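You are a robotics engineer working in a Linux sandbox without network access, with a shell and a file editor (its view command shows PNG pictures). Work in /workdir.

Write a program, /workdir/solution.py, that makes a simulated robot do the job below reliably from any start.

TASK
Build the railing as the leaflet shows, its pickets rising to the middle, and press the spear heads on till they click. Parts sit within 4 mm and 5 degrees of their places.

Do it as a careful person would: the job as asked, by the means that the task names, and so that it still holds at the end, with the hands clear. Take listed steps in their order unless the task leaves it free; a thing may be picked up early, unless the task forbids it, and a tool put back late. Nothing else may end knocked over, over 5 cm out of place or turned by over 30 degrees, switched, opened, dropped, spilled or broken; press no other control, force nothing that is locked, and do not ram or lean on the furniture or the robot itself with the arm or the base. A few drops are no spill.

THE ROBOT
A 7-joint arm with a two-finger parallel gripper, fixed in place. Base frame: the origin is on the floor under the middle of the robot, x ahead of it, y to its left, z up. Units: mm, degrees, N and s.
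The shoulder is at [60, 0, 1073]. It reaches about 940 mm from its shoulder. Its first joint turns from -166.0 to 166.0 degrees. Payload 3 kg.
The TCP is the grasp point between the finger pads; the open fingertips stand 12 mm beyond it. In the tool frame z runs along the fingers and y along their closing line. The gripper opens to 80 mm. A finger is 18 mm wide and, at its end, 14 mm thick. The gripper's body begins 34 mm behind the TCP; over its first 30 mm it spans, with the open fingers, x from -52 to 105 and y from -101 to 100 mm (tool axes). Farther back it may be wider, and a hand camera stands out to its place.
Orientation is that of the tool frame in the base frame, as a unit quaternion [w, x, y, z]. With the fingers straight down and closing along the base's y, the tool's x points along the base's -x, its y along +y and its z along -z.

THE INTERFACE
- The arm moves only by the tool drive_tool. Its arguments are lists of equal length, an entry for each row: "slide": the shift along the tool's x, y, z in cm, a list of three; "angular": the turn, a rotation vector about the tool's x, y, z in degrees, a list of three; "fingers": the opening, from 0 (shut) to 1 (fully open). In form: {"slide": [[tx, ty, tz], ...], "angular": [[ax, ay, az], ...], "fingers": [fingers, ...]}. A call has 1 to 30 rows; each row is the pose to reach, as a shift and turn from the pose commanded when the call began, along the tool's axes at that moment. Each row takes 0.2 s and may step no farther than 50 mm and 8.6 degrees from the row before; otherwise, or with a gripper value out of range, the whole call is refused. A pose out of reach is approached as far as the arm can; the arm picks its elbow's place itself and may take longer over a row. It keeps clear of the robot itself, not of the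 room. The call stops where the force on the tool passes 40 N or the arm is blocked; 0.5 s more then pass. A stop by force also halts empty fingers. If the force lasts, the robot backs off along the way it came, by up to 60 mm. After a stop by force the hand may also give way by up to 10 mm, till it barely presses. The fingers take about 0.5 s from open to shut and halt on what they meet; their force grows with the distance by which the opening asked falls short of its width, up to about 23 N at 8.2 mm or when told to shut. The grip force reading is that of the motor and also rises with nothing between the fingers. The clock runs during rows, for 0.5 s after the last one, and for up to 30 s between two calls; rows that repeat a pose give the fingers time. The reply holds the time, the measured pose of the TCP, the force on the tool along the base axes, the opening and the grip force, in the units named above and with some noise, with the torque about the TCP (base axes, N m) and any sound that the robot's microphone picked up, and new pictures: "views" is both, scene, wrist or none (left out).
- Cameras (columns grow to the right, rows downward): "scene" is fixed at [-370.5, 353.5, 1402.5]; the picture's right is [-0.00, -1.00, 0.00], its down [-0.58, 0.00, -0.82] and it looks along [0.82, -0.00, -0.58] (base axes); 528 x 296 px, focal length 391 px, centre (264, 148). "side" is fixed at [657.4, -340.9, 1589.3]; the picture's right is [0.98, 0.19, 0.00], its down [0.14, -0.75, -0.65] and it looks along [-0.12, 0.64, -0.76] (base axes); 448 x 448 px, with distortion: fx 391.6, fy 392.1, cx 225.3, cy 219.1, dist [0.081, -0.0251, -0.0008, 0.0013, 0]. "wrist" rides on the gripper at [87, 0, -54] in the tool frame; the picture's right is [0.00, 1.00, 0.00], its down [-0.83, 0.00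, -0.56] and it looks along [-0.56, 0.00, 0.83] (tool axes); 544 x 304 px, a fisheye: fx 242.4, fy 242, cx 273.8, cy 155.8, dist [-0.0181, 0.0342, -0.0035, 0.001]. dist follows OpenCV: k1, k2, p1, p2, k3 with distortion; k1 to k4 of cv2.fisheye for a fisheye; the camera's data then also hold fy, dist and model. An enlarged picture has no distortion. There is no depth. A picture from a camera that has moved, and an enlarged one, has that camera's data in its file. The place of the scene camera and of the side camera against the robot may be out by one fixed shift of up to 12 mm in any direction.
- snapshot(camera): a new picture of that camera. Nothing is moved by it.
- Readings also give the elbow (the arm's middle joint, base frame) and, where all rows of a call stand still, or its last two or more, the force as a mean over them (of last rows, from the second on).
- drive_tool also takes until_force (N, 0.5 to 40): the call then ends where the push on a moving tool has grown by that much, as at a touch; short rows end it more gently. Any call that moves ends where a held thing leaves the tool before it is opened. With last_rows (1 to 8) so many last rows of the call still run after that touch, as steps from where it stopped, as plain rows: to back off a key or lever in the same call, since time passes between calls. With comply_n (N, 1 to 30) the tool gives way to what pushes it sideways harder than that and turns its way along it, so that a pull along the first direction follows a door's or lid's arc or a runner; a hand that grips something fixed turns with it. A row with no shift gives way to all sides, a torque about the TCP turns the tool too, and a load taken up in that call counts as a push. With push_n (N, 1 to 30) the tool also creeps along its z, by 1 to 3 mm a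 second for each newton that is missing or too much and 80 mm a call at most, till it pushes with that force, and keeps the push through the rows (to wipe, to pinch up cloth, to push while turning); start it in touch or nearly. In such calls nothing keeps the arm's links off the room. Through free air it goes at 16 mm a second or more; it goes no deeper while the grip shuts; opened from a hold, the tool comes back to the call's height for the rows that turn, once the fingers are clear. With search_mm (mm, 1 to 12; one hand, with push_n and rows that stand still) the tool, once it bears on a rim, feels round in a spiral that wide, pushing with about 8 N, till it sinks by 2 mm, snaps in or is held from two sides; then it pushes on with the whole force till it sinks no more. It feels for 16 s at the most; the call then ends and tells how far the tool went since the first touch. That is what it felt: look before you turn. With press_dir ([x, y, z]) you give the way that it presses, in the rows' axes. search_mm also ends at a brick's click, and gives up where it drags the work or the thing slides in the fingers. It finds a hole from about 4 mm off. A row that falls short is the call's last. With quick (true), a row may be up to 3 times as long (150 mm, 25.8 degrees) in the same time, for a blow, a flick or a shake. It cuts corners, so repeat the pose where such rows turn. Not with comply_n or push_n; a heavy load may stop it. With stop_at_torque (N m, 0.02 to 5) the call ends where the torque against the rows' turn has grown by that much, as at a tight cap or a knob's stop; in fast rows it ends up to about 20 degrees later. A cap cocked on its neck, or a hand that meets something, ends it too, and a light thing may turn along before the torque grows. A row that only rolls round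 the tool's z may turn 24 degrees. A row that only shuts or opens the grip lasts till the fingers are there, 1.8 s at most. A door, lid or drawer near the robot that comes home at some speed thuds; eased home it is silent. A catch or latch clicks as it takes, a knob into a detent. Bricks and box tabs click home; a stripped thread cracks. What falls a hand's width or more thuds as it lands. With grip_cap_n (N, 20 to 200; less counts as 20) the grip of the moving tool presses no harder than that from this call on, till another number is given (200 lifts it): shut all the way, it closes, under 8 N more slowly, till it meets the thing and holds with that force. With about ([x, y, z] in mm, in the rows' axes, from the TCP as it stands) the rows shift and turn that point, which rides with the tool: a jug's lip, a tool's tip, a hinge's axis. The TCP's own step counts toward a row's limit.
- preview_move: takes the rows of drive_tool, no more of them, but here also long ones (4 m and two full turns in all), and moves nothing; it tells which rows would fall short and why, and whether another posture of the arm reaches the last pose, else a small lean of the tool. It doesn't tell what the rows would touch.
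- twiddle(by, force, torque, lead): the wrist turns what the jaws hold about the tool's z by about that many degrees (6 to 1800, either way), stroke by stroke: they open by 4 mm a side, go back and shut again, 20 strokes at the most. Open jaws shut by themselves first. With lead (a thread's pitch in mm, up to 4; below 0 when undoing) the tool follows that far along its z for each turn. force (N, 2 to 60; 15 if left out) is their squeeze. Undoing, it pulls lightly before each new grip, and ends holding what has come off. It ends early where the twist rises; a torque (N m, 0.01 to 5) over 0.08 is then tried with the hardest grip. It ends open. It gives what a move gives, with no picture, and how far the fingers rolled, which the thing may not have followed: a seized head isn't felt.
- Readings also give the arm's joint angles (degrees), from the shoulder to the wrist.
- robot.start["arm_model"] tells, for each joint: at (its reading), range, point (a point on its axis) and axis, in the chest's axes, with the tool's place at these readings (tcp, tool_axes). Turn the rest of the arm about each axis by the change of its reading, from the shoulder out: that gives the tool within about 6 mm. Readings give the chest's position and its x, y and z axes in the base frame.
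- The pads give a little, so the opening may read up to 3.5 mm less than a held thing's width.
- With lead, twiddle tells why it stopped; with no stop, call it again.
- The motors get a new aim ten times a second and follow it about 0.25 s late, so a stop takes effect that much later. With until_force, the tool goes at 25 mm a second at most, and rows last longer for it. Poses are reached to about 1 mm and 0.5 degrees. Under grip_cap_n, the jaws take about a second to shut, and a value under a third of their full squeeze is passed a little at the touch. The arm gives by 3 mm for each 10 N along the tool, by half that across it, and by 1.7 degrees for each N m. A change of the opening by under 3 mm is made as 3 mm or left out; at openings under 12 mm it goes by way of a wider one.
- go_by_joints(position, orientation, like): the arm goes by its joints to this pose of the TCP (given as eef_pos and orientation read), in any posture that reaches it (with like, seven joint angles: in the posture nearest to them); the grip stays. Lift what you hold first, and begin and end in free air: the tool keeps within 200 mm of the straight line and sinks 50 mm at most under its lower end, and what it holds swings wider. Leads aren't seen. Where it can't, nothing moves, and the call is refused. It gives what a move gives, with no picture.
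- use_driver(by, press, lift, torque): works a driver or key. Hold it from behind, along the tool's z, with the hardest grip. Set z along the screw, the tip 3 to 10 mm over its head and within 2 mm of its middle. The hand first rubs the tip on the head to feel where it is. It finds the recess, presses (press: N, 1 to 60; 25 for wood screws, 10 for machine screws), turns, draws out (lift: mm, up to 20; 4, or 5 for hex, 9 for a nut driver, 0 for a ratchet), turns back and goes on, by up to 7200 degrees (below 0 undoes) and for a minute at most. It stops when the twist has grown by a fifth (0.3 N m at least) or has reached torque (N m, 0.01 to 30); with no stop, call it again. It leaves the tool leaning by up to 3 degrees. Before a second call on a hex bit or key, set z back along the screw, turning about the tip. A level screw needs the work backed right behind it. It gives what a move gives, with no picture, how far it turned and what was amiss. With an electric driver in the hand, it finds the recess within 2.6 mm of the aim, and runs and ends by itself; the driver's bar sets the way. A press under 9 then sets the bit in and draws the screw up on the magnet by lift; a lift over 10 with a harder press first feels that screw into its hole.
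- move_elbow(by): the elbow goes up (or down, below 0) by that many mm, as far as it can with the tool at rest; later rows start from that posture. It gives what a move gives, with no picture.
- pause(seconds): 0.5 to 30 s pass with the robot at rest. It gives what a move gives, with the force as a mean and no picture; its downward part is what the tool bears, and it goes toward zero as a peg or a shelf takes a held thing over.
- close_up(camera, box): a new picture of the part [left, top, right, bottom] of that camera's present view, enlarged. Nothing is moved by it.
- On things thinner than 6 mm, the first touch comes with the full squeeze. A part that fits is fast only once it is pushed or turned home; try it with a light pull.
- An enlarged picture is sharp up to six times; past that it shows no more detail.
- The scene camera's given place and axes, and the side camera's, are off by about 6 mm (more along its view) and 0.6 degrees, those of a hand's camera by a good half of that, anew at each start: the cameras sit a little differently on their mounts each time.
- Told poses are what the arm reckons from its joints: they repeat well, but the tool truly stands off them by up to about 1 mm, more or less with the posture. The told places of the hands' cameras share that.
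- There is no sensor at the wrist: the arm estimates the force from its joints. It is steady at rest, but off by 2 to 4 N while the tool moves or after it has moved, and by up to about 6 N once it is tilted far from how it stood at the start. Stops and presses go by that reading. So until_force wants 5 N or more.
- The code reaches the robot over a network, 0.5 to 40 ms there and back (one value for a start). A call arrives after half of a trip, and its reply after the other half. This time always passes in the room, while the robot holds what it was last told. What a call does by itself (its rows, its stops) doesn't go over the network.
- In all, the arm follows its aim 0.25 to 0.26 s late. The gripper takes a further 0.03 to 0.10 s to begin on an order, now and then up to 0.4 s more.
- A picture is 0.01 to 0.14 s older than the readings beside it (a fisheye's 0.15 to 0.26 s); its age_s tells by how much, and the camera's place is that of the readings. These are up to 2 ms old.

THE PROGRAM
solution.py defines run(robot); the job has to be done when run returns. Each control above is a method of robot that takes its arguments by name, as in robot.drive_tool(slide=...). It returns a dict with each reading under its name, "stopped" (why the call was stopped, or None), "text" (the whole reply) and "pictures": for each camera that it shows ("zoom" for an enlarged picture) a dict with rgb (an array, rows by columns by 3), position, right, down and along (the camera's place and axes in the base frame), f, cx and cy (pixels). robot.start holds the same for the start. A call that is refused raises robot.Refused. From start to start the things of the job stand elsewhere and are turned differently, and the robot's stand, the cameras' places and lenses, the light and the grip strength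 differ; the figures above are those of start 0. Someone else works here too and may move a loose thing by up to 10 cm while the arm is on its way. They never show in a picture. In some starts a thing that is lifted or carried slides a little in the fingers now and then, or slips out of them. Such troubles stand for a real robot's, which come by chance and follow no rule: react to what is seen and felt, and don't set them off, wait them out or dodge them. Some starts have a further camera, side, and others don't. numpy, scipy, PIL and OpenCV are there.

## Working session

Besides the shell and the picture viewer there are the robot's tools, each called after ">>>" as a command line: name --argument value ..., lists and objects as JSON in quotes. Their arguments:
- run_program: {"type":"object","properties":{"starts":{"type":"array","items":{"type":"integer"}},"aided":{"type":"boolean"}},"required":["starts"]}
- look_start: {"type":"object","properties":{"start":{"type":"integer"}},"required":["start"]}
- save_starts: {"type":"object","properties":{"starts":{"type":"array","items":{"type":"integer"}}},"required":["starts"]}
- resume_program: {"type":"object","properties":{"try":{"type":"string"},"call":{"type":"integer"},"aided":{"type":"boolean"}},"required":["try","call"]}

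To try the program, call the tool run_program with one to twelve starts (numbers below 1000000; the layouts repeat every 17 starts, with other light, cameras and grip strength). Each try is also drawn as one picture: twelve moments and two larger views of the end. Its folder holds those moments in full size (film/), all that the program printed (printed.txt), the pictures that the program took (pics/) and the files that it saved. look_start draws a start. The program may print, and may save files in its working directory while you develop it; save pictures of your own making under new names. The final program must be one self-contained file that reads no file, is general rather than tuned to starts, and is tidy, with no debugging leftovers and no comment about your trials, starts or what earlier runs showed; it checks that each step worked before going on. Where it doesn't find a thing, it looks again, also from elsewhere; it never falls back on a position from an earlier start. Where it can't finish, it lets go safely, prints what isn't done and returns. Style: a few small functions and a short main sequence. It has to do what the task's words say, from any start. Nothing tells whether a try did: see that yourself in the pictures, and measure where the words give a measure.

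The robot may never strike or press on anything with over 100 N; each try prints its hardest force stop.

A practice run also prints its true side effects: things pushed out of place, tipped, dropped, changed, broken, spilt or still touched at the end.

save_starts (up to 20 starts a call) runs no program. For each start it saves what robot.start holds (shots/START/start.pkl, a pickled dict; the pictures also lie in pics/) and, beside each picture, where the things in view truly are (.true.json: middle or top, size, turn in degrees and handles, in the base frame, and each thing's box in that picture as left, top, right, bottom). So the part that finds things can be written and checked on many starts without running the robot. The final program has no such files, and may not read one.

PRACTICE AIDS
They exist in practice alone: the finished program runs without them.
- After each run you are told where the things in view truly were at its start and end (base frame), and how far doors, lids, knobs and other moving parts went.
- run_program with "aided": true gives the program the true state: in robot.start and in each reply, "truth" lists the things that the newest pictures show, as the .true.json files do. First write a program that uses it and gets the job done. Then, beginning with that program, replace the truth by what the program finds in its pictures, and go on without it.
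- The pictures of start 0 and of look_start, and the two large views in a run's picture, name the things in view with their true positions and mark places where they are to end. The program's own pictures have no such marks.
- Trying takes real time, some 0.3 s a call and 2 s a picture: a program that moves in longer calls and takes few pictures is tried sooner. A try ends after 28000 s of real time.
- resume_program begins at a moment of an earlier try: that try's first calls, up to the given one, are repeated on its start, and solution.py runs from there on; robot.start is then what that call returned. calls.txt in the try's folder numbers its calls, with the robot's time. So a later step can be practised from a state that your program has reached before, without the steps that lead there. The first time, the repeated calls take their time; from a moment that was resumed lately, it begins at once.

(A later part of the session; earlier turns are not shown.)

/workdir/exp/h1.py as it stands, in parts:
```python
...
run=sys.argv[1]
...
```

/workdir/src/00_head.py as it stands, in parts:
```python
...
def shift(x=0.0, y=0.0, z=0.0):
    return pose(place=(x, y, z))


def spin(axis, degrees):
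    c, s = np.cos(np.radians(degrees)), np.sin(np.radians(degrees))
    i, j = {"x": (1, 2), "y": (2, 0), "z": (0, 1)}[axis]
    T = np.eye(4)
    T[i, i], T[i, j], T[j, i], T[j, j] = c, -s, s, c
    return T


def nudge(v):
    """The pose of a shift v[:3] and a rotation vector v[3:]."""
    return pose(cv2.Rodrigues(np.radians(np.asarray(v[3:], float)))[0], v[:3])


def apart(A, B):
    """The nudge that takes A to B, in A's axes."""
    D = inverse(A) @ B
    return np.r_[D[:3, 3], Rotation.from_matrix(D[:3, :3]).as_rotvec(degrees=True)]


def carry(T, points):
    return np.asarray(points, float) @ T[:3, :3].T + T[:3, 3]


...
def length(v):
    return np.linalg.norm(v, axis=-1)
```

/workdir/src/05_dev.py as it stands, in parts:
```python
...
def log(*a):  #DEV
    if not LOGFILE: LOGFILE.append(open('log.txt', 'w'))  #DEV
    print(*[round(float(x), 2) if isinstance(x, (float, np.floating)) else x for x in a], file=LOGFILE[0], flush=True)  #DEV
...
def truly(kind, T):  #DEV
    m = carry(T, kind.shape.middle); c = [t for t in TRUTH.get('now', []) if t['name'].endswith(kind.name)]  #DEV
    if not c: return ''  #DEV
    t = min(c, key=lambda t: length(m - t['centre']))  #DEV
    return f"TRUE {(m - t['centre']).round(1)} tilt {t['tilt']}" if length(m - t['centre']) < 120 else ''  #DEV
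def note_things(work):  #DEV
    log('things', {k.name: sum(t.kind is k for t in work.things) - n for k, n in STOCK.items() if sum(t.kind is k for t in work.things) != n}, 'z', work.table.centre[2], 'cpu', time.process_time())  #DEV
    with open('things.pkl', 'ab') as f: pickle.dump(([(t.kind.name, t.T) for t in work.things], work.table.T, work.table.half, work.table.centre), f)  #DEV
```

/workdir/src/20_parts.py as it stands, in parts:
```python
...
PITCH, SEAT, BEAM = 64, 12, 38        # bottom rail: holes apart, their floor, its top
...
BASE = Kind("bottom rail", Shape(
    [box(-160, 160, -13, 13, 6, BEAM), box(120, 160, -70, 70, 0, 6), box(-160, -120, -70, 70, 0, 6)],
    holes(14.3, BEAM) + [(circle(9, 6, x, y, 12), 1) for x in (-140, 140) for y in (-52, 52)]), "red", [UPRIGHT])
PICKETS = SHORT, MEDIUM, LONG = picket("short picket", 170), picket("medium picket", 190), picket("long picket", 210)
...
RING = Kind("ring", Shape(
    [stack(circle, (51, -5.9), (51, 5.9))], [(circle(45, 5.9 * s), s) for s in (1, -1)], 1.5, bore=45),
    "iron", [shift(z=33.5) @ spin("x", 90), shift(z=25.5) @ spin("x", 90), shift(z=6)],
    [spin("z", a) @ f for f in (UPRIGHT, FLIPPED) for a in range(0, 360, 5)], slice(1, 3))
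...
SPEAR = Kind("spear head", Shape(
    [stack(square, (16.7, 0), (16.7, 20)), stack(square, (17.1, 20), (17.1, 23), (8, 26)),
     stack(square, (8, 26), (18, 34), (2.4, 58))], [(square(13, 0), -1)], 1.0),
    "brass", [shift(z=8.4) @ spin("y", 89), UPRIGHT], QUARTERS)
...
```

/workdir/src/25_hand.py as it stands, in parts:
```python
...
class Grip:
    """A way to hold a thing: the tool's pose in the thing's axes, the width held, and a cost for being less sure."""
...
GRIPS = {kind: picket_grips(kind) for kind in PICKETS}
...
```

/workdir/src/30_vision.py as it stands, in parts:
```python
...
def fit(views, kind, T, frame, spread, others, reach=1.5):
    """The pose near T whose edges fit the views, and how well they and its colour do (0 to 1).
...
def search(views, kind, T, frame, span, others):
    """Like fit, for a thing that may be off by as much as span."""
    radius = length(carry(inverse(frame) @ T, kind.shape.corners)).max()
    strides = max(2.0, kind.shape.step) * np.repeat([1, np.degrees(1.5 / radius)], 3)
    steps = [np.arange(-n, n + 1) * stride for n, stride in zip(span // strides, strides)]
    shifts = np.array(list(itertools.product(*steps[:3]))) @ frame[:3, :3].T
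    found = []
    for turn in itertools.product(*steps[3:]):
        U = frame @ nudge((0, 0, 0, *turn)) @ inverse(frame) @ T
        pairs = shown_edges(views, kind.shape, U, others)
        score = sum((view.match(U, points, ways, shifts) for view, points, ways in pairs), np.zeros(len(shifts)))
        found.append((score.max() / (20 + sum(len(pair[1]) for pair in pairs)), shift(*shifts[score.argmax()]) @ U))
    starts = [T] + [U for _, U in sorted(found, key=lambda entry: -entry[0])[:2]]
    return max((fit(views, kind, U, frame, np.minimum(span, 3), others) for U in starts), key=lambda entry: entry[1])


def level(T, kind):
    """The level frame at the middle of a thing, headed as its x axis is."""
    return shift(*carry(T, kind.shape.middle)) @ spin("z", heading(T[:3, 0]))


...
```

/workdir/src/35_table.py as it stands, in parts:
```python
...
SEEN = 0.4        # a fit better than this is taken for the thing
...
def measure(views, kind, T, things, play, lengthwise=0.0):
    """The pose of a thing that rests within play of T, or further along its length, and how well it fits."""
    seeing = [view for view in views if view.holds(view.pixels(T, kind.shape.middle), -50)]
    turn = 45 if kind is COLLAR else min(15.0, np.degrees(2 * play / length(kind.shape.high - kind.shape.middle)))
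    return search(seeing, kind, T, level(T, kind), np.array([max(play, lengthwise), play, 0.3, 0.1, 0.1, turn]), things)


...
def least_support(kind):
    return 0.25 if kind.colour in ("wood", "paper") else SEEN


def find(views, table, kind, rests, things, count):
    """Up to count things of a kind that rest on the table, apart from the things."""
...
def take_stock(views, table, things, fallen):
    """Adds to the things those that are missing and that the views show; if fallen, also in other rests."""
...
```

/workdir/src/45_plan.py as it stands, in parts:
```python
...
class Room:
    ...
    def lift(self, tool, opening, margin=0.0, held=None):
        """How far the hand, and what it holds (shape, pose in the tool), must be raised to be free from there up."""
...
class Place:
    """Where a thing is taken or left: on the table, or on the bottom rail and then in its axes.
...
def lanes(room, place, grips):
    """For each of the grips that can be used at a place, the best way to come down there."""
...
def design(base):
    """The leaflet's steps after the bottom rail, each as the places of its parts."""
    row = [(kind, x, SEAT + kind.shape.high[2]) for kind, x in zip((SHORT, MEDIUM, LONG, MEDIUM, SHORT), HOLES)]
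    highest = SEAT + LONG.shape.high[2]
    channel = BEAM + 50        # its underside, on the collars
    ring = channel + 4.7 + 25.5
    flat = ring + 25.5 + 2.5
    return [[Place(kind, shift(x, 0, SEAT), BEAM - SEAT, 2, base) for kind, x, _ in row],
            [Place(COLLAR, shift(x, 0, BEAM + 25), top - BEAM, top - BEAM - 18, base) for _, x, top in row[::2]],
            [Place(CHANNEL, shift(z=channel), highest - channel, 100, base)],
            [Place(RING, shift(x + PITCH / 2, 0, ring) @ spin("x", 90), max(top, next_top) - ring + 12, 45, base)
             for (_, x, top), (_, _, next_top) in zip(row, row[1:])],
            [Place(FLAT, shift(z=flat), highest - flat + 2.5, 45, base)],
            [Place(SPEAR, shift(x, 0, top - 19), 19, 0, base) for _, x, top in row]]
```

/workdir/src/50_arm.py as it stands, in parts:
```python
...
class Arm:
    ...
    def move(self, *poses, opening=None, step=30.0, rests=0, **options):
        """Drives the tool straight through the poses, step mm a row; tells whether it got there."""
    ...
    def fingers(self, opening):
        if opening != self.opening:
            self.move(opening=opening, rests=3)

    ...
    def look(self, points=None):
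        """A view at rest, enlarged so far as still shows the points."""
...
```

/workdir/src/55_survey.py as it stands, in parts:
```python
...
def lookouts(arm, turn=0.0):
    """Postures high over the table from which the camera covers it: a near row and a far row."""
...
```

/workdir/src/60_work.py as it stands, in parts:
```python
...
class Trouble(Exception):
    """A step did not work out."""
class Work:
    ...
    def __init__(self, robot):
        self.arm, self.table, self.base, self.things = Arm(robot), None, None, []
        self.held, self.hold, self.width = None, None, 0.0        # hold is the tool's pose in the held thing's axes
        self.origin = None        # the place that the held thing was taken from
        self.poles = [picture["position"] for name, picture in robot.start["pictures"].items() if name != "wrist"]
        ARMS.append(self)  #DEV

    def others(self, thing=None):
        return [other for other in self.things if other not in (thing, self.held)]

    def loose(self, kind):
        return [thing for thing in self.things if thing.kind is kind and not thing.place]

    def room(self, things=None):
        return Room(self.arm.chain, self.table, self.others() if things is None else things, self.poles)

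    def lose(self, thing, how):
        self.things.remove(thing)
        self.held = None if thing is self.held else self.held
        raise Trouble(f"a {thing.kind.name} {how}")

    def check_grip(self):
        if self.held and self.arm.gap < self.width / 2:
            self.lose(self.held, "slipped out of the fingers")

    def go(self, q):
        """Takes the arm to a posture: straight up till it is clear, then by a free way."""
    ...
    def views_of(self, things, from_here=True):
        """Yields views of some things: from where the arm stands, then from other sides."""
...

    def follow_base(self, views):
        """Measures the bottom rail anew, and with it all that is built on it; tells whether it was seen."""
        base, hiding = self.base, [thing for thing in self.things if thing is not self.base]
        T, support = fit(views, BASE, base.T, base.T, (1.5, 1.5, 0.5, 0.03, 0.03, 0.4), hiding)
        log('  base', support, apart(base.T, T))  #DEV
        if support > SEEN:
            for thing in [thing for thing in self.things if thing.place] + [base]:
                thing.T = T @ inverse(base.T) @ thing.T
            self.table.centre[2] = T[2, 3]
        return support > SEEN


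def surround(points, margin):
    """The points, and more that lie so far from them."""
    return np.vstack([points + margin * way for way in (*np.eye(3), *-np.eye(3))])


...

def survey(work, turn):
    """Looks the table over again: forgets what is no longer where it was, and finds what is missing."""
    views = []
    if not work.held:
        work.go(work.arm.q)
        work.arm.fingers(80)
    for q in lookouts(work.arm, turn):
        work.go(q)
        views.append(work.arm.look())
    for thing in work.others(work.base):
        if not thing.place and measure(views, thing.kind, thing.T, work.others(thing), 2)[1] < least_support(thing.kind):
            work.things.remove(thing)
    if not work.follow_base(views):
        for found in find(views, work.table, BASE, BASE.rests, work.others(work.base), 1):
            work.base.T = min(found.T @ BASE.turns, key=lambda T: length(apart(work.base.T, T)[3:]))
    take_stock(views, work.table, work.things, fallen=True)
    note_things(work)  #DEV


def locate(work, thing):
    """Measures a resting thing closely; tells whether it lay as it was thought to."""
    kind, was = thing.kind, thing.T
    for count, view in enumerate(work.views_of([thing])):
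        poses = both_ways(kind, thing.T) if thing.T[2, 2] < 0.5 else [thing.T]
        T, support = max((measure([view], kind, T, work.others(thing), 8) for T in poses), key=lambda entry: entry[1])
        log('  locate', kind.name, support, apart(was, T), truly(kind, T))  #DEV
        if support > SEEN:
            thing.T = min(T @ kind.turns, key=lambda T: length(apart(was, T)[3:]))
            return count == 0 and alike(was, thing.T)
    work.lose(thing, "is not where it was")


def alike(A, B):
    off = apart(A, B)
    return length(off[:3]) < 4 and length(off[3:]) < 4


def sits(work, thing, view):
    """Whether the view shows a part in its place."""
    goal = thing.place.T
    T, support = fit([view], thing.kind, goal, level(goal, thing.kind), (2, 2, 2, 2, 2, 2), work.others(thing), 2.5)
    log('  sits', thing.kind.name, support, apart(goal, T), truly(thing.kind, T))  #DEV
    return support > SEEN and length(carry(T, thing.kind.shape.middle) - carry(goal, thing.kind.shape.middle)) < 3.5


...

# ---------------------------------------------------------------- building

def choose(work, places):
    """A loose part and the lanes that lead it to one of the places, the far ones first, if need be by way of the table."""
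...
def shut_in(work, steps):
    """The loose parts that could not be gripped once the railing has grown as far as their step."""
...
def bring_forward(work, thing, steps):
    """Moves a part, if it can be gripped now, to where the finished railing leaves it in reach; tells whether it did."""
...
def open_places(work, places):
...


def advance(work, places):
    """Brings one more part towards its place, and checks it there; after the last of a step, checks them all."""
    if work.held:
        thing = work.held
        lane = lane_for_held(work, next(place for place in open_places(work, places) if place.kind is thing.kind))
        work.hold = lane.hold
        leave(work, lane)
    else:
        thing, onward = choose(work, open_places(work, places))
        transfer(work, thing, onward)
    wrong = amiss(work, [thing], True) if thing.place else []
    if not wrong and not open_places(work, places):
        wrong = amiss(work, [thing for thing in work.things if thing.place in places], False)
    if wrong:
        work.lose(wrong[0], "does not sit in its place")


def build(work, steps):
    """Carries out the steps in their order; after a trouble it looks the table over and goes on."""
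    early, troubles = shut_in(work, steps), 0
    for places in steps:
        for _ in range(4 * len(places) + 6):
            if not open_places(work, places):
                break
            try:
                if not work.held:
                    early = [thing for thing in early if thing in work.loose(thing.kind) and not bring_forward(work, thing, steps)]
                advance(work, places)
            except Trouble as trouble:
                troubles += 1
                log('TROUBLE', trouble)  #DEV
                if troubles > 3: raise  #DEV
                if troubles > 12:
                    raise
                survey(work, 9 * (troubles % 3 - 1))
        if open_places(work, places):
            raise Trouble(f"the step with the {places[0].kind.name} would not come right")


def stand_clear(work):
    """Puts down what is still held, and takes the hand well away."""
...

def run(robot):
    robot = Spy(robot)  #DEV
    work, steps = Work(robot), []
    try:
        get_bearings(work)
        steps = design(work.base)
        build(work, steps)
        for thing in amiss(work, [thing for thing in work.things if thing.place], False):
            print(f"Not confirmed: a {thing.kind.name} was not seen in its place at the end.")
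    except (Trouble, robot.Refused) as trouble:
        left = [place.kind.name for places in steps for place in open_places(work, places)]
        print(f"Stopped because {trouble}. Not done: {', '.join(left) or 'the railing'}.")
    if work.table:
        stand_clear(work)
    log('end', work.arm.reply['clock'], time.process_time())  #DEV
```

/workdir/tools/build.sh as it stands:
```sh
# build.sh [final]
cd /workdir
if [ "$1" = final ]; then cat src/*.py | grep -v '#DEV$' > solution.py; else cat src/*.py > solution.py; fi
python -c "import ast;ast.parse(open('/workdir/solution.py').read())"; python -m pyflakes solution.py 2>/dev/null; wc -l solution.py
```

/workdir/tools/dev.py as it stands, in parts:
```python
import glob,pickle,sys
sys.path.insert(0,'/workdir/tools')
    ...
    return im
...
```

View /workdir/tmp/a.png

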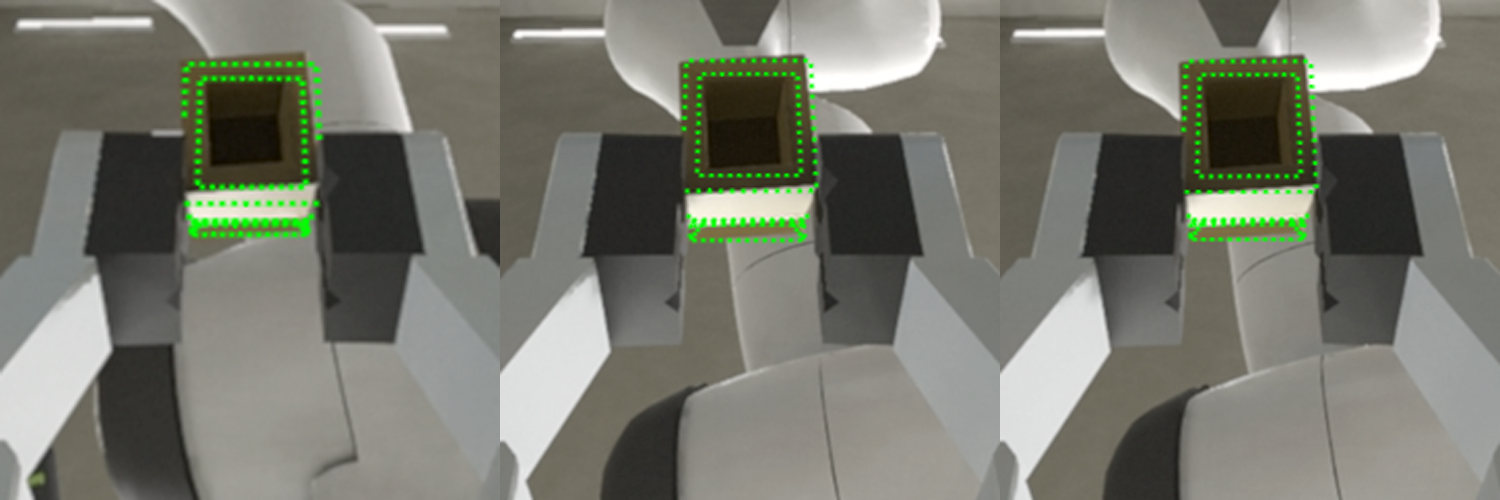

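```bash
cd /workdir; cat > tools/digest.py <<'E'
import sys,re
import numpy as np
def nums(s): return np.array([float(x) for x in re.findall(r'-?\d+\.?\d*(?:e-?\d+)?',s)])
for d in sys.argv[1:]:
    print('==',d); pic=0; lowers=0; fmax=0; cur=''
    for l in open(d+'/log.txt'):
        l=l.rstrip()
        if l.startswith('   pic'): pic=int(l.split()[1]); continue
        if l.startswith('transfer'): lowers=0; cur=l
        if l.startswith('   mv'):
            F=nums(l.split(' F ')[1].split(']')[0]); call=l.split()[1]
            if 'snap' not in l and np.linalg.norm(F)>9: print(pic,'call',call,'force',F,cur[9:30])
            if 'heard' in l and 'snap' not in l: print(pic,'call',call,l[l.index('heard'):][:70],cur[9:30])
            if 'out of reach' in l: print(pic,'call',call,'out of reach',cur[9:30])
        elif l.startswith('  held'):
            v=nums(l.split('TRUE')[0])
            if v[0]<0.55 or np.linalg.norm(v[1:4])>2.5 or np.linalg.norm(v[4:])>2: print(pic,l[:120])
        elif l.startswith('  lower'):
            lowers+=1
            if lowers>1: print(pic,'call',call,'again',l)
        elif l.startswith('  sits'):
            v=nums(l.split('TRUE')[0])
            if v[0]<0.45 or np.linalg.norm(v[1:4])>3: print(pic,l[:120])
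        elif l.startswith('  locate'):
            v=nums(l.split('TRUE')[0])
            if v[0]<0.55 or np.linalg.norm(v[1:4])>4: print(pic,l[:120])
        elif l.startswith('  base'):
            v=nums(l)
            if v[0]>0.4 and (np.linalg.norm(v[1:4])>1.5 or abs(v[6])>0.3): print(pic,l[:120])
        elif l.startswith('transfer'):
            if 'halt' in l: print(pic,l[:100])
        elif l.startswith(('TROUBLE','REFUSED','end','things','PUT')): print(pic,'call',call,l[:140])
E
python tools/digest.py runs/016_start59 runs/016_start60 runs/016_start61;  python tools/digest.py runs/016_start51 | head -20; grep -h "lower" runs/016_start*/log.txt | grep -v -E "picket|spear" | awk '{printf "%s %s|", $2, $(NF-2)}'
```

```text
== runs/016_start59
10 call 32 things {} z 739.17 cpu 49.45
10 transfer spear head grip 30 0.92 0.89 tops 65 65 halt [653.96  51.35 747.57]
22 call 107 REFUSED [  87.8   55.1   -7.1   45.7  -24.5   49.7 -128.9] [ 46.05  10.02   0.63 118.07  48.44  58.58  66.66]
28   held medium picket 0.98 [ 2.74  0.13 -1.09  0.13 -3.15 -0.05] TRUE [ 0.6 -2.2  0.5] tilt 0
29   held medium picket 0.99 [-1.18  0.02  0.49 -0.06  2.6   0.02] TRUE [ 0.1  0.  -0.5] tilt 3
29 call 140 again   lower medium picket low 0.0 rise 26
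32   held short picket 0.99 [-4.09 -0.09  3.09 -0.02  1.44  0.  ] TRUE [ 0.8 -2.2 -0.8] tilt 0
44 call 223 heard: thud collar grip 27 0.24 1
53 call 276 heard: thud channel rail grip 2 0
56   locate ring 0.92 [-4.29  0.03  0.25  0.   -1.47  0.  ] TRUE [ 2.1 -5.9 -1.1] tilt 90
58   held ring 0.99 [ 3.83  0.1  -0.34 -0.01  0.    0.02] TRUE [ 0.8 -1.9  1.4] tilt 90
65   locate ring 0.92 [-5.38 -0.01  0.07 -0.   -1.33  0.  ] TRUE [ 2.9 -6.4 -0.9] tilt 90
67   held ring 0.98 [ 4.79  0.08 -1.5  -0.02 -0.    0.02] TRUE [ 1.4 -2.3  0.6] tilt 90
72   held ring 0.96 [-2.23 -0.01  1.29  0.02 -0.   -0.01] TRUE [ 0.9 -1.7  1. ] tilt 90
102   sits short picket 0.0 [-0.  0.  0. -0.  0.  0.] TRUE [ 0.6 -1.1 -1.2] tilt 0
103 call 549 end 908.9 210.95
== runs/016_start60
10 call 32 things {} z 739.62 cpu 54.44
16   held medium picket 0.93 [ 3.64  0.04 -0.94  0.02 -1.21 -0.  ] TRUE [-0.5  0.6 -2. ] tilt 0
38 call 191 heard: thud collar grip 29 0.2 1.
47   locate channel rail 0.54 [-0.09  0.51 -0.02  0.    0.01 -0.01] TRUE [-2.4 -0.8 -0.4] tilt 0
48   held channel rail 0.54 [ 0.41 -0.02 -0.49 -0.   -0.58 -0.08] TRUE [-1.4 -0.4 -0.9] tilt 1
49   held channel rail 0.55 [-2.74  0.04  0.4  -0.    0.4  -0.02] TRUE [-0.5 -3.6 -0.7] tilt 1
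53   held ring 0.94 [-1.39  0.02  2.1   0.01 -0.   -0.  ] TRUE [-0.6 -2.8  1.3] tilt 90
53   base 0.77 [-1.32 -0.82 -0.2  -0.    0.   -0.04]
61   held ring 0.84 [-1.68 -0.07  2.79  0.03 -0.   -0.02] TRUE [-0.6 -2.2  1.1] tilt 91
65   held ring 0.84 [-1.02 -0.08  2.48  0.05 -0.   -0.03] TRUE [-0.7 -2.6  0.4] tilt 91
68   sits ring 0.4 [ 0.05  0.62 -0.53 -1.18  1.93  0.05] TRUE [-3.1  1.2 -0.8] tilt 90
68   sits ring 0.32 [-0.13 -0.15  0.44 -0.7   0.1   0.14] TRUE [-1.4  1.1 -1.6] tilt 90
69   base 0.84 [-1.96 -1.85  0.18  0.   -0.    0.02]
76   base 0.95 [-1.88 -1.57  0.1  -0.    0.    0.1 ]
88   base 0.91 [ 2.88  0.98  0.29  0.   -0.    0.1 ]
96   sits short picket 0.0 [ 0.  0.  0. -0.  0.  0.] TRUE [-1.8  0.  -0.2] tilt 0
96   sits long picket 0.38 [-0.    0.03 -0.   -0.13 -0.02 -0.04] TRUE [-2.5  0.1 -0.3] tilt 0
96   sits collar 0.3 [-0.06 -0.09 -0.13 -0.35 -0.11  0.04] TRUE [-2.7 -0.  -0.4] tilt 0
97   base 0.75 [-1.98 -1.22  0.12  0.   -0.    0.06]
97 call 514 end 841.9 200.43
== runs/016_start61
10 call 33 things {} z 739.27 cpu 59.44
10 transfer spear head grip 31 1.12 0.89 tops 65 65 halt [ 557.49 -478.88  747.67]
11   locate spear head 0.91 [-0.1   1.58  4.29  1.65  0.   -0.03]
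11 transfer spear head grip 31 1.1 0.89 tops 65 65 halt [ 557.49 -478.88  747.67]
18 call 77 again   lower short picket low 0.0 rise 26
33   held long picket 0.95 [-2.38  0.07  1.62 -0.01  0.52  0.01] TRUE [ 0.9 -2.   0.3] tilt 0
41 call 213 TROUBLE the fingers missed a collar
50 call 241 things {} z 739.67 cpu 128.07
53 call 257 TROUBLE the fingers missed a collar
62 call 285 things {} z 739.63 cpu 153.37
71 call 333 heard: thud collar grip 26 0.25 1
80   held ring 0.88 [-1.15  0.02  2.48  0.02 -0.   -0.01] TRUE [ 1.3 -3.   1.6] tilt 90
116 transfer spear head grip 32 1.2 4.11 tops 65 65 halt [ 557.49 -145.89  748.03]
125   sits short picket 0.17 [ 0.07  0.41 -0.   -0.06  0.01  0.02] TRUE [ 1.1 -1.5 -0.6] tilt 0
125   sits ring 0.58 [-2.02 -2.22 -0.01  1.77  0.93 -0.  ] TRUE [ 0.3 -4.2 -3.6] tilt 90
126 call 639 end 1028.4 256.14
== runs/016_start51
10 call 32 things {} z 738.64 cpu 51.17
43 call 220 heard: thud collar grip 25 0.35 1
51   locate ring 0.89 [-4.43  0.03 -0.3  -0.    0.19 -0.  ] TRUE [ 1.7 -3.6 -1.6] tilt 90
53   held ring 0.84 [ 4.39 -0.05  1.08  0.03  0.   -0.02] TRUE [1.9 0.1 0.5] tilt 89
61   locate ring 0.9 [-6.06 -0.   -0.11 -0.    0.08 -0.  ] TRUE [ 1.8 -5.2 -1.7] tilt 90
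63   held ring 0.81 [ 4.28  0.15 -0.89 -0.05 -0.    0.03] TRUE [ 0.3 -0.3  1.1] tilt 92
67   locate ring 0.9 [-5.99 -0.   -0.35 -0.    0.5   0.  ] TRUE [ 1.4 -5.  -1.9] tilt 90
69   held ring 0.99 [ 3.2   0.07 -3.8  -0.03 -0.    0.02] TRUE [1.4 0.  1.7] tilt 90
96   held spear head 0.1 [-2.76 -0.12 -5.72  0.02 -3.61 -0.  ]
97   held spear head 0.07 [ 1.49  0.01  0.53 -0.01 -0.01  0.  ] TRUE [ 48.  -43.2  52.3] tilt 1
98   held spear head 0.06 [ 0.65 -0.03  1.04 -0.01  0.06  0.01] TRUE [ 48.4 -43.   51.7] tilt 1
98 call 516 again   lower spear head low 0.0 rise 19
99   held spear head 0.07 [-0.06 -0.15  1.32 -0.01 -0.06  0.03] TRUE [ 48.6 -41.9  51.2] tilt 1
99 call 521 again   lower spear head low 0.0 rise 19
100   held spear head 0.06 [-0.31 -0.2   1.48 -0.01  0.26  0.04] TRUE [ 48.3 -43.1  51.1] tilt 0
100 call 526 again   lower spear head low 0.0 rise 19
101   held spear head 0.07 [-0.64 -0.31  1.82 -0.01  0.44  0.04] TRUE [ 50.1 -43.2  51.6] tilt 0
101 call 531 again   lower spear head low 0.0 rise 19
102   held spear head 0.05 [ 0.19 -0.05  1.32 -0.02  0.58  0.02] TRUE [ 48.4 -43.5  51.4] tilt 0
collar 62.57|collar 24.37|collar 101.74|channel 93.08|ring 10.97|ring 30.66|ring 9.73|ring 25.18|flat 37.01|collar 62.54|collar 102.42|collar 23.95|channel 91.71|ring 6.54|ring 31.17|ring 30.5|ring 9.94|flat 38.13|collar 61.87|collar 101.73|collar 61.73|channel 91.9|ring 11.33|ring 31.24|ring 30.8|ring 11.82|flat 35.86|collar 62.64|collar 61.39|collar 101.9|channel 92.7|ring 10.9|ring 11.65|ring 31.5|ring 31.1|flat 37.5|
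```

```bash
cd /workdir; cat > tools/ed.py <<'E'
def sub(f,a,b):
    f='/workdir/src/'+f; s=open(f).read(); assert s.count(a)==1,(f,a,s.count(a)); open(f,'w').write(s.replace(a,b))
def between(f,a,z,b):
    f='/workdir/src/'+f; s=open(f).read(); assert s.count(a)==1,(f,a,s.count(a)); i=s.index(a); j=s.index(z,i+1) if z else len(s); open(f,'w').write(s[:i]+b+s[j:])
E
python - <<'E'
exec(open('/workdir/tools/ed.py').read())
sub('30_vision.py','''    return max((fit(views, kind, U, frame, np.minimum(span, 3), others) for U in starts), key=lambda entry: entry[1])
''','''    kept, *moved = (fit(views, kind, U, frame, np.minimum(span, 3), others) for U in starts)
    best = max(moved, key=lambda entry: entry[1])
    return best if best[1] > kept[1] + 0.07 else kept
''')
sub('30_vision.py','''"""Like fit, for a thing that may be off by as much as span."""''','''"""Like fit, for a thing that may be off by as much as span; a pose far from T has to fit clearly better."""''')
sub('45_plan.py','BEAM - SEAT, 2, base','BEAM - SEAT, 12, base')
f='60_work.py'
sub(f,'''        self.origin = None        # the place that the held thing was taken from
''','''        self.origin = None        # the lane by which it was taken
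''')
between(f,'    def follow_base(self, views):','def surround','''    def base_in(self, views):
        """The pose of the bottom rail as the views show it, or None."""
        base = self.base
        T, support = fit(views, BASE, base.T, base.T, (1.5, 1.5, 0.5, 0.03, 0.03, 0.4), [thing for thing in self.things if thing is not base])
        log('  base', support, apart(base.T, T))  #DEV
        return T if support > SEEN else None

    def move_base(self, T):
        """Notes a new pose of the bottom rail, and so of all that is built on it."""
        self.base.T, self.table.centre[2] = T, T[2, 3]
        for thing in self.built():
            thing.T = thing.place.T


''')
sub(f,'''    def room(self, things=None):''','''    def built(self):
        return [thing for thing in self.things if thing.place]

    def room(self, things=None):''')
between(f,'def survey(work, turn):','def locate','''def survey(work, turn):
    """Looks the table over again: forgets what is no longer where it was, and finds what is missing."""
    views, base = [], work.base
    work.go(work.arm.q)
    work.arm.fingers(80)
    for q in lookouts(work.arm, turn):
        work.go(q)
        views.append(work.arm.look())
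    for thing in work.others(base):
        if not thing.place and measure(views, thing.kind, thing.T, work.others(thing), 2)[1] < least_support(thing.kind):
            work.things.remove(thing)
    if work.base_in(views) is None:
        for found in find(views, work.table, BASE, BASE.rests, [thing for thing in work.others(base) if not thing.place], 1):
            work.move_base(min(found.T @ BASE.turns, key=lambda T: length(apart(base.T, T)[3:])))
    take_stock(views, work.table, work.things, fallen=True)
    note_things(work)  #DEV


''')
between(f,'def sits(work, thing, view):','# ---------------------------------------------------------------- building','''def sits(work, thing, view, base):
    """Whether the view shows a part in its place on the bottom rail, which it shows at base."""
    goal, middle = base @ thing.place.own, thing.kind.shape.middle
    T, support = fit([view], thing.kind, goal, level(goal, thing.kind), (2, 2, 2, 2, 2, 2), work.others(thing), 2.5)
    log('  sits', thing.kind.name, support, apart(goal, T), truly(thing.kind, T))  #DEV
    return support > SEEN and length(carry(T, middle) - carry(goal, middle)) < 3.5


def amiss(work, things, from_here):
    """Those of some parts of the railing that no view shows in their places."""
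    for view in work.views_of(things, from_here):
        base = work.base_in([view])
        things = [thing for thing in things if not sits(work, thing, view, work.base.T if base is None else base)]
        if not things:
            break
    return things


# ---------------------------------------------------------------- taking and leaving things

def take(work, thing, lane):
    """Comes down the lane on a thing, grips it and lifts it."""
    arm, grip = work.arm, lane.grip
    tool = thing.T @ lane.hold
    tool = shift(z=work.room(work.others(thing)).lift(tool, grip.opening)) @ tool
    above = shift(z=arm.T[2, 3] - tool[2, 3]) @ tool
    arm.move(above, opening=grip.opening, rests=2)
    if not arm.move(tool, until_force=8, step=10) and length(apart(arm.T, tool)[:3]) > 2.5:
        arm.move(above, step=15)
        raise Trouble(f"something was in the way to a {thing.kind.name}")
    arm.fingers(0)
    if not max(grip.width - 4.5, grip.width / 2) < arm.gap < grip.width + 2.5:
        arm.fingers(grip.opening)
        arm.move(above, step=15)
        raise Trouble(f"the fingers missed a {thing.kind.name}")
    work.held, work.hold, work.width = thing, inverse(thing.T) @ arm.T, grip.width
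    work.origin = lane._replace(place=Place(thing.kind, thing.T), hold=work.hold)
    arm.move(shift(z=lane.place.rise + 10) @ arm.T, step=8)
    arm.move(above, step=15)
    work.check_grip()


def aim(work, place):
    """Looks at the held thing over its place: measures how it is held, and where the bottom rail is."""
    arm, thing = work.arm, work.held
    thing.T = arm.T @ inverse(work.hold)
    mouth = carry(place.T, thing.kind.shape.corners) + (0, 0, place.rise)
    view = arm.look(surround(np.vstack([thing.corners, mouth, mouth - (0, 0, 30)]), 25))
    work.check_grip()
    span = np.array([8, 0.3, 8, 0.2, 0.1 if thing.kind is RING else 6, 0.2])
    T, support = search([view], thing.kind, arm.T @ inverse(work.hold), arm.T, span, work.others())
    log('  held', thing.kind.name, support, apart(work.hold, inverse(T) @ arm.T), truly(thing.kind, T))  #DEV
    if support < SEEN:
        raise Trouble(f"a {thing.kind.name} has shifted in the fingers")
    thing.T, work.hold = T, inverse(T) @ arm.T
    base = work.base_in([view]) if place.base else None
    if base is not None:
        work.move_base(work.base.T @ nudge(apart(work.base.T, base) / 2))


def lower(work, place, aside):
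    """Lowers the held thing into its place as far as there is room for the hand; tells whether it went."""
    arm, tool = work.arm, place.T @ work.hold
    low = work.room().lift(tool, round(work.width) + 11)
    log('  lower', place.kind.name, 'low', low, 'rise', place.rise)  #DEV
    entered = max(low, place.rise - 8)
    arm.move(shift(*aside, place.rise + 6) @ tool, rests=1)
    free = arm.move(shift(*aside, entered) @ tool, step=2, until_force=8)
    if place.kind is SPEAR and place.base:
        arm.sounds = ""
        if free:
            arm.move(shift(z=-8) @ tool, step=2, until_force=22)
        return "snap" in arm.sounds
    if free and entered > low:
        arm.move(shift(z=low) @ tool, step=10, until_force=8)
    return not place.base or arm.T[2, 3] - tool[2, 3] < max(low + 3, place.slack)


def let_go(work, lane):
    """Opens the fingers and draws the hand up the lane."""
    arm, thing = work.arm, work.held
    arm.fingers(round(work.width) + 11)
    work.held, thing.T, thing.place = None, lane.place.T, lane.place if lane.place.base else None
    arm.move(shift(z=max(lane.top, arm.T[2, 3] - (thing.T @ work.hold)[2, 3])) @ thing.T @ work.hold, step=20)
    arm.fingers(80)


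def leave(work, lane):
    """Brings the held thing by the lane to its place, and lets go of it there."""
    arm, place = work.arm, lane.place
    for _ in range(3):
        work.go(lane.q)
        aim(work, place)
        if alike(work.hold, lane.hold):
            break
        lane = next(iter(lanes(work.room(), place, [Grip(work.hold, work.width)]).values()), None)
        if lane is None:
            raise Trouble(f"a {place.kind.name} is held so that it cannot be put in its place")
        work.hold = lane.hold
    for aside in [(0, 0)] * 2 + [carry(spin("z", 60 * k), (2.5, 0, 0))[:2] for k in (0, 3, 1, 4, 2, 5)]:
        arm.move(shift(z=place.rise + 12) @ place.T @ work.hold, step=15)
        aim(work, place)
        went = lower(work, place, aside)
        work.check_grip()
        if went:
            return let_go(work, lane)
    raise Trouble(f"a {place.kind.name} does not go into its place")


def put_back(work):
    """Lays the held thing down where it was taken from, however it now sits in the fingers."""
    arm, lane = work.arm, work.origin
    log('PUT BACK')  #DEV
    work.go(lane.q)
    work.hold, tool = lane.hold, lane.place.T @ lane.hold
    arm.move(shift(z=lane.top) @ tool)
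    arm.move(tool, step=6, until_force=8)
    let_go(work, lane)


def transfer(work, thing, onward):
    """Takes a thing with one of the grips that have a lane onward, and leaves it where that lane ends."""
    for _ in range(3):
        picks = ways_to(work, thing, onward)
        if not picks:
            raise Trouble(f"a {thing.kind.name} cannot be gripped where it is")
        lane = min(picks.values(), key=lambda lane: lane.cost + onward[lane.grip].cost)
        log('transfer', thing.kind.name, 'grip', GRIPS[thing.kind].index(lane.grip), lane.cost, onward[lane.grip].cost, 'tops', lane.top, onward[lane.grip].top, 'goal' if onward[lane.grip].place.base else 'halt', onward[lane.grip].place.own[:3, 3])  #DEV
        work.go(lane.q)
        if locate(work, thing):
            break
    take(work, thing, lane)
    work.hold = onward[lane.grip].hold @ inverse(lane.hold) @ work.hold
    leave(work, onward[lane.grip])


def ways_to(work, thing, grips, others=None):
    """The lanes by which a resting thing can be taken with these grips."""
    place = Place(thing.kind, thing.T, 30 if thing.kind in PICKETS else 10)
    return lanes(work.room(work.others(thing) if others is None else others), place, grips)


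''')
between(f,'def advance(work, places):','def run(robot)','''def advance(work, places):
    """Brings one more part towards its place, and checks it there; after the last of a step, checks them all."""
    thing, onward = choose(work, open_places(work, places))
    transfer(work, thing, onward)
    wrong = amiss(work, [thing], True) if thing.place else []
    if not wrong and not open_places(work, places):
        wrong = amiss(work, [thing for thing in work.things if thing.place in places], False)
    if wrong:
        work.lose(wrong[0], "does not sit in its place")


def build(work, steps):
    """Carries out the steps in their order; after a trouble it frees its hand, looks the table over and goes on."""
    early, troubles, unsure = shut_in(work, steps), 0, False
    for places in steps:
        while open_places(work, places):
            try:
                if work.held:
                    put_back(work)
                if unsure:
                    survey(work, 9 * (troubles % 3 - 1))
                    unsure = False
                early = [thing for thing in early if thing in work.loose(thing.kind) and not bring_forward(work, thing, steps)]
                advance(work, places)
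            except Trouble as trouble:
                troubles, unsure = troubles + 1, True
                log('TROUBLE', trouble)  #DEV
                if troubles > 5: raise  #DEV
                if troubles > 12:
                    raise


def stand_clear(work):
    """Puts back what is still held, and takes the hand well away."""
    try:
        if work.held:
            put_back(work)
        work.go(lookouts(work.arm)[2])
    except (Trouble, work.arm.robot.Refused) as trouble:
        print(f"The hand could not be taken away: {trouble}.")


''')
sub(f,'amiss(work, [thing for thing in work.things if thing.place], False)','amiss(work, work.built(), False)')
E
bash tools/build.sh; python exp/h1.py runs/016_start59 2>&1 | head -8
```

```text
1492 solution.py
13 spear  0.78 [ 0.2 -0.1  0.2] t0.3 | 0.78 0.0 0.1 t0.1 | 0.79 0.2 0.1 t0.1 | 0.78 0.1 0.3 t0.1
16 short  0.97 [ 0.7 -0.2 -0.3] t0.2 | 0.95 8.1 3.0 t0.1 | 0.94 8.1 3.2 t0.1 | 0.97 0.0 0.2 t0.1
20 medium 0.94 [ 0.3 -0.1 -0. ] t0.3 | 0.95 0.0 0.0 t0.1 | 0.89 7.3 2.5 t0.1 | 0.95 0.0 0.1 t0.1
24 long p 0.89 [-0. -0. -0.] t0.3 | 0.91 0.4 0.0 t0.1 | 0.92 0.3 0.0 t0.1 | 0.89 0.2 0.0 t0.6
28 medium 0.94 [ 0.2  0.1 -0. ] t0.3 | 0.97 0.1 0.2 t0.1 | 0.97 6.5 2.9 t0.1 | 0.97 6.4 2.2 t0.6
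32 short  0.99 [ 0.7 -1.7  0.1] t0.3 | 0.92 4.1 1.5 t0.1 | 0.99 0.4 0.7 t0.1 | 0.74 22.8 9.6 t0.1
34 short  0.99 [-0.5  0.2  0.3] t0.3 | 0.98 8.8 4.8 t0.1 | 0.99 0.3 0.6 t0.1 | 0.98 8.6 4.3 t0.1
40 collar 0.77 [ 0.1 -0.  -0. ] t0.3 | 0.77 0.0 0.1 t0.2 | 0.77 0.1 0.1 t0.2 | 0.77 0.0 0.1 t0.1
```

```bash
cd /workdir; python - <<'E'
exec(open('/workdir/tools/ed.py').read())
between('60_work.py','def build(work, steps):','def stand_clear','''def build(work, steps):
    """Carries out the steps in their order; after a trouble it frees its hand, looks the table over and goes on."""
    early, troubles, unsure = shut_in(work, steps), 0, False
    for _ in range(70):
        places = next((places for places in steps if open_places(work, places)), None)
        if places is None:
            return
        try:
            if work.held:
                put_back(work)
            if unsure:
                survey(work, 9 * (troubles % 3 - 1))
                unsure = False
            early = [thing for thing in early if thing in work.loose(thing.kind) and not bring_forward(work, thing, steps)]
            advance(work, places)
        except Trouble as trouble:
            troubles, unsure = troubles + 1, True
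            log('TROUBLE', trouble)  #DEV
            if troubles > 5: raise  #DEV
            if troubles > 12:
                raise
    raise Trouble("the work is not getting on")


''')
E
bash tools/build.sh
```

```text
1495 solution.py
```

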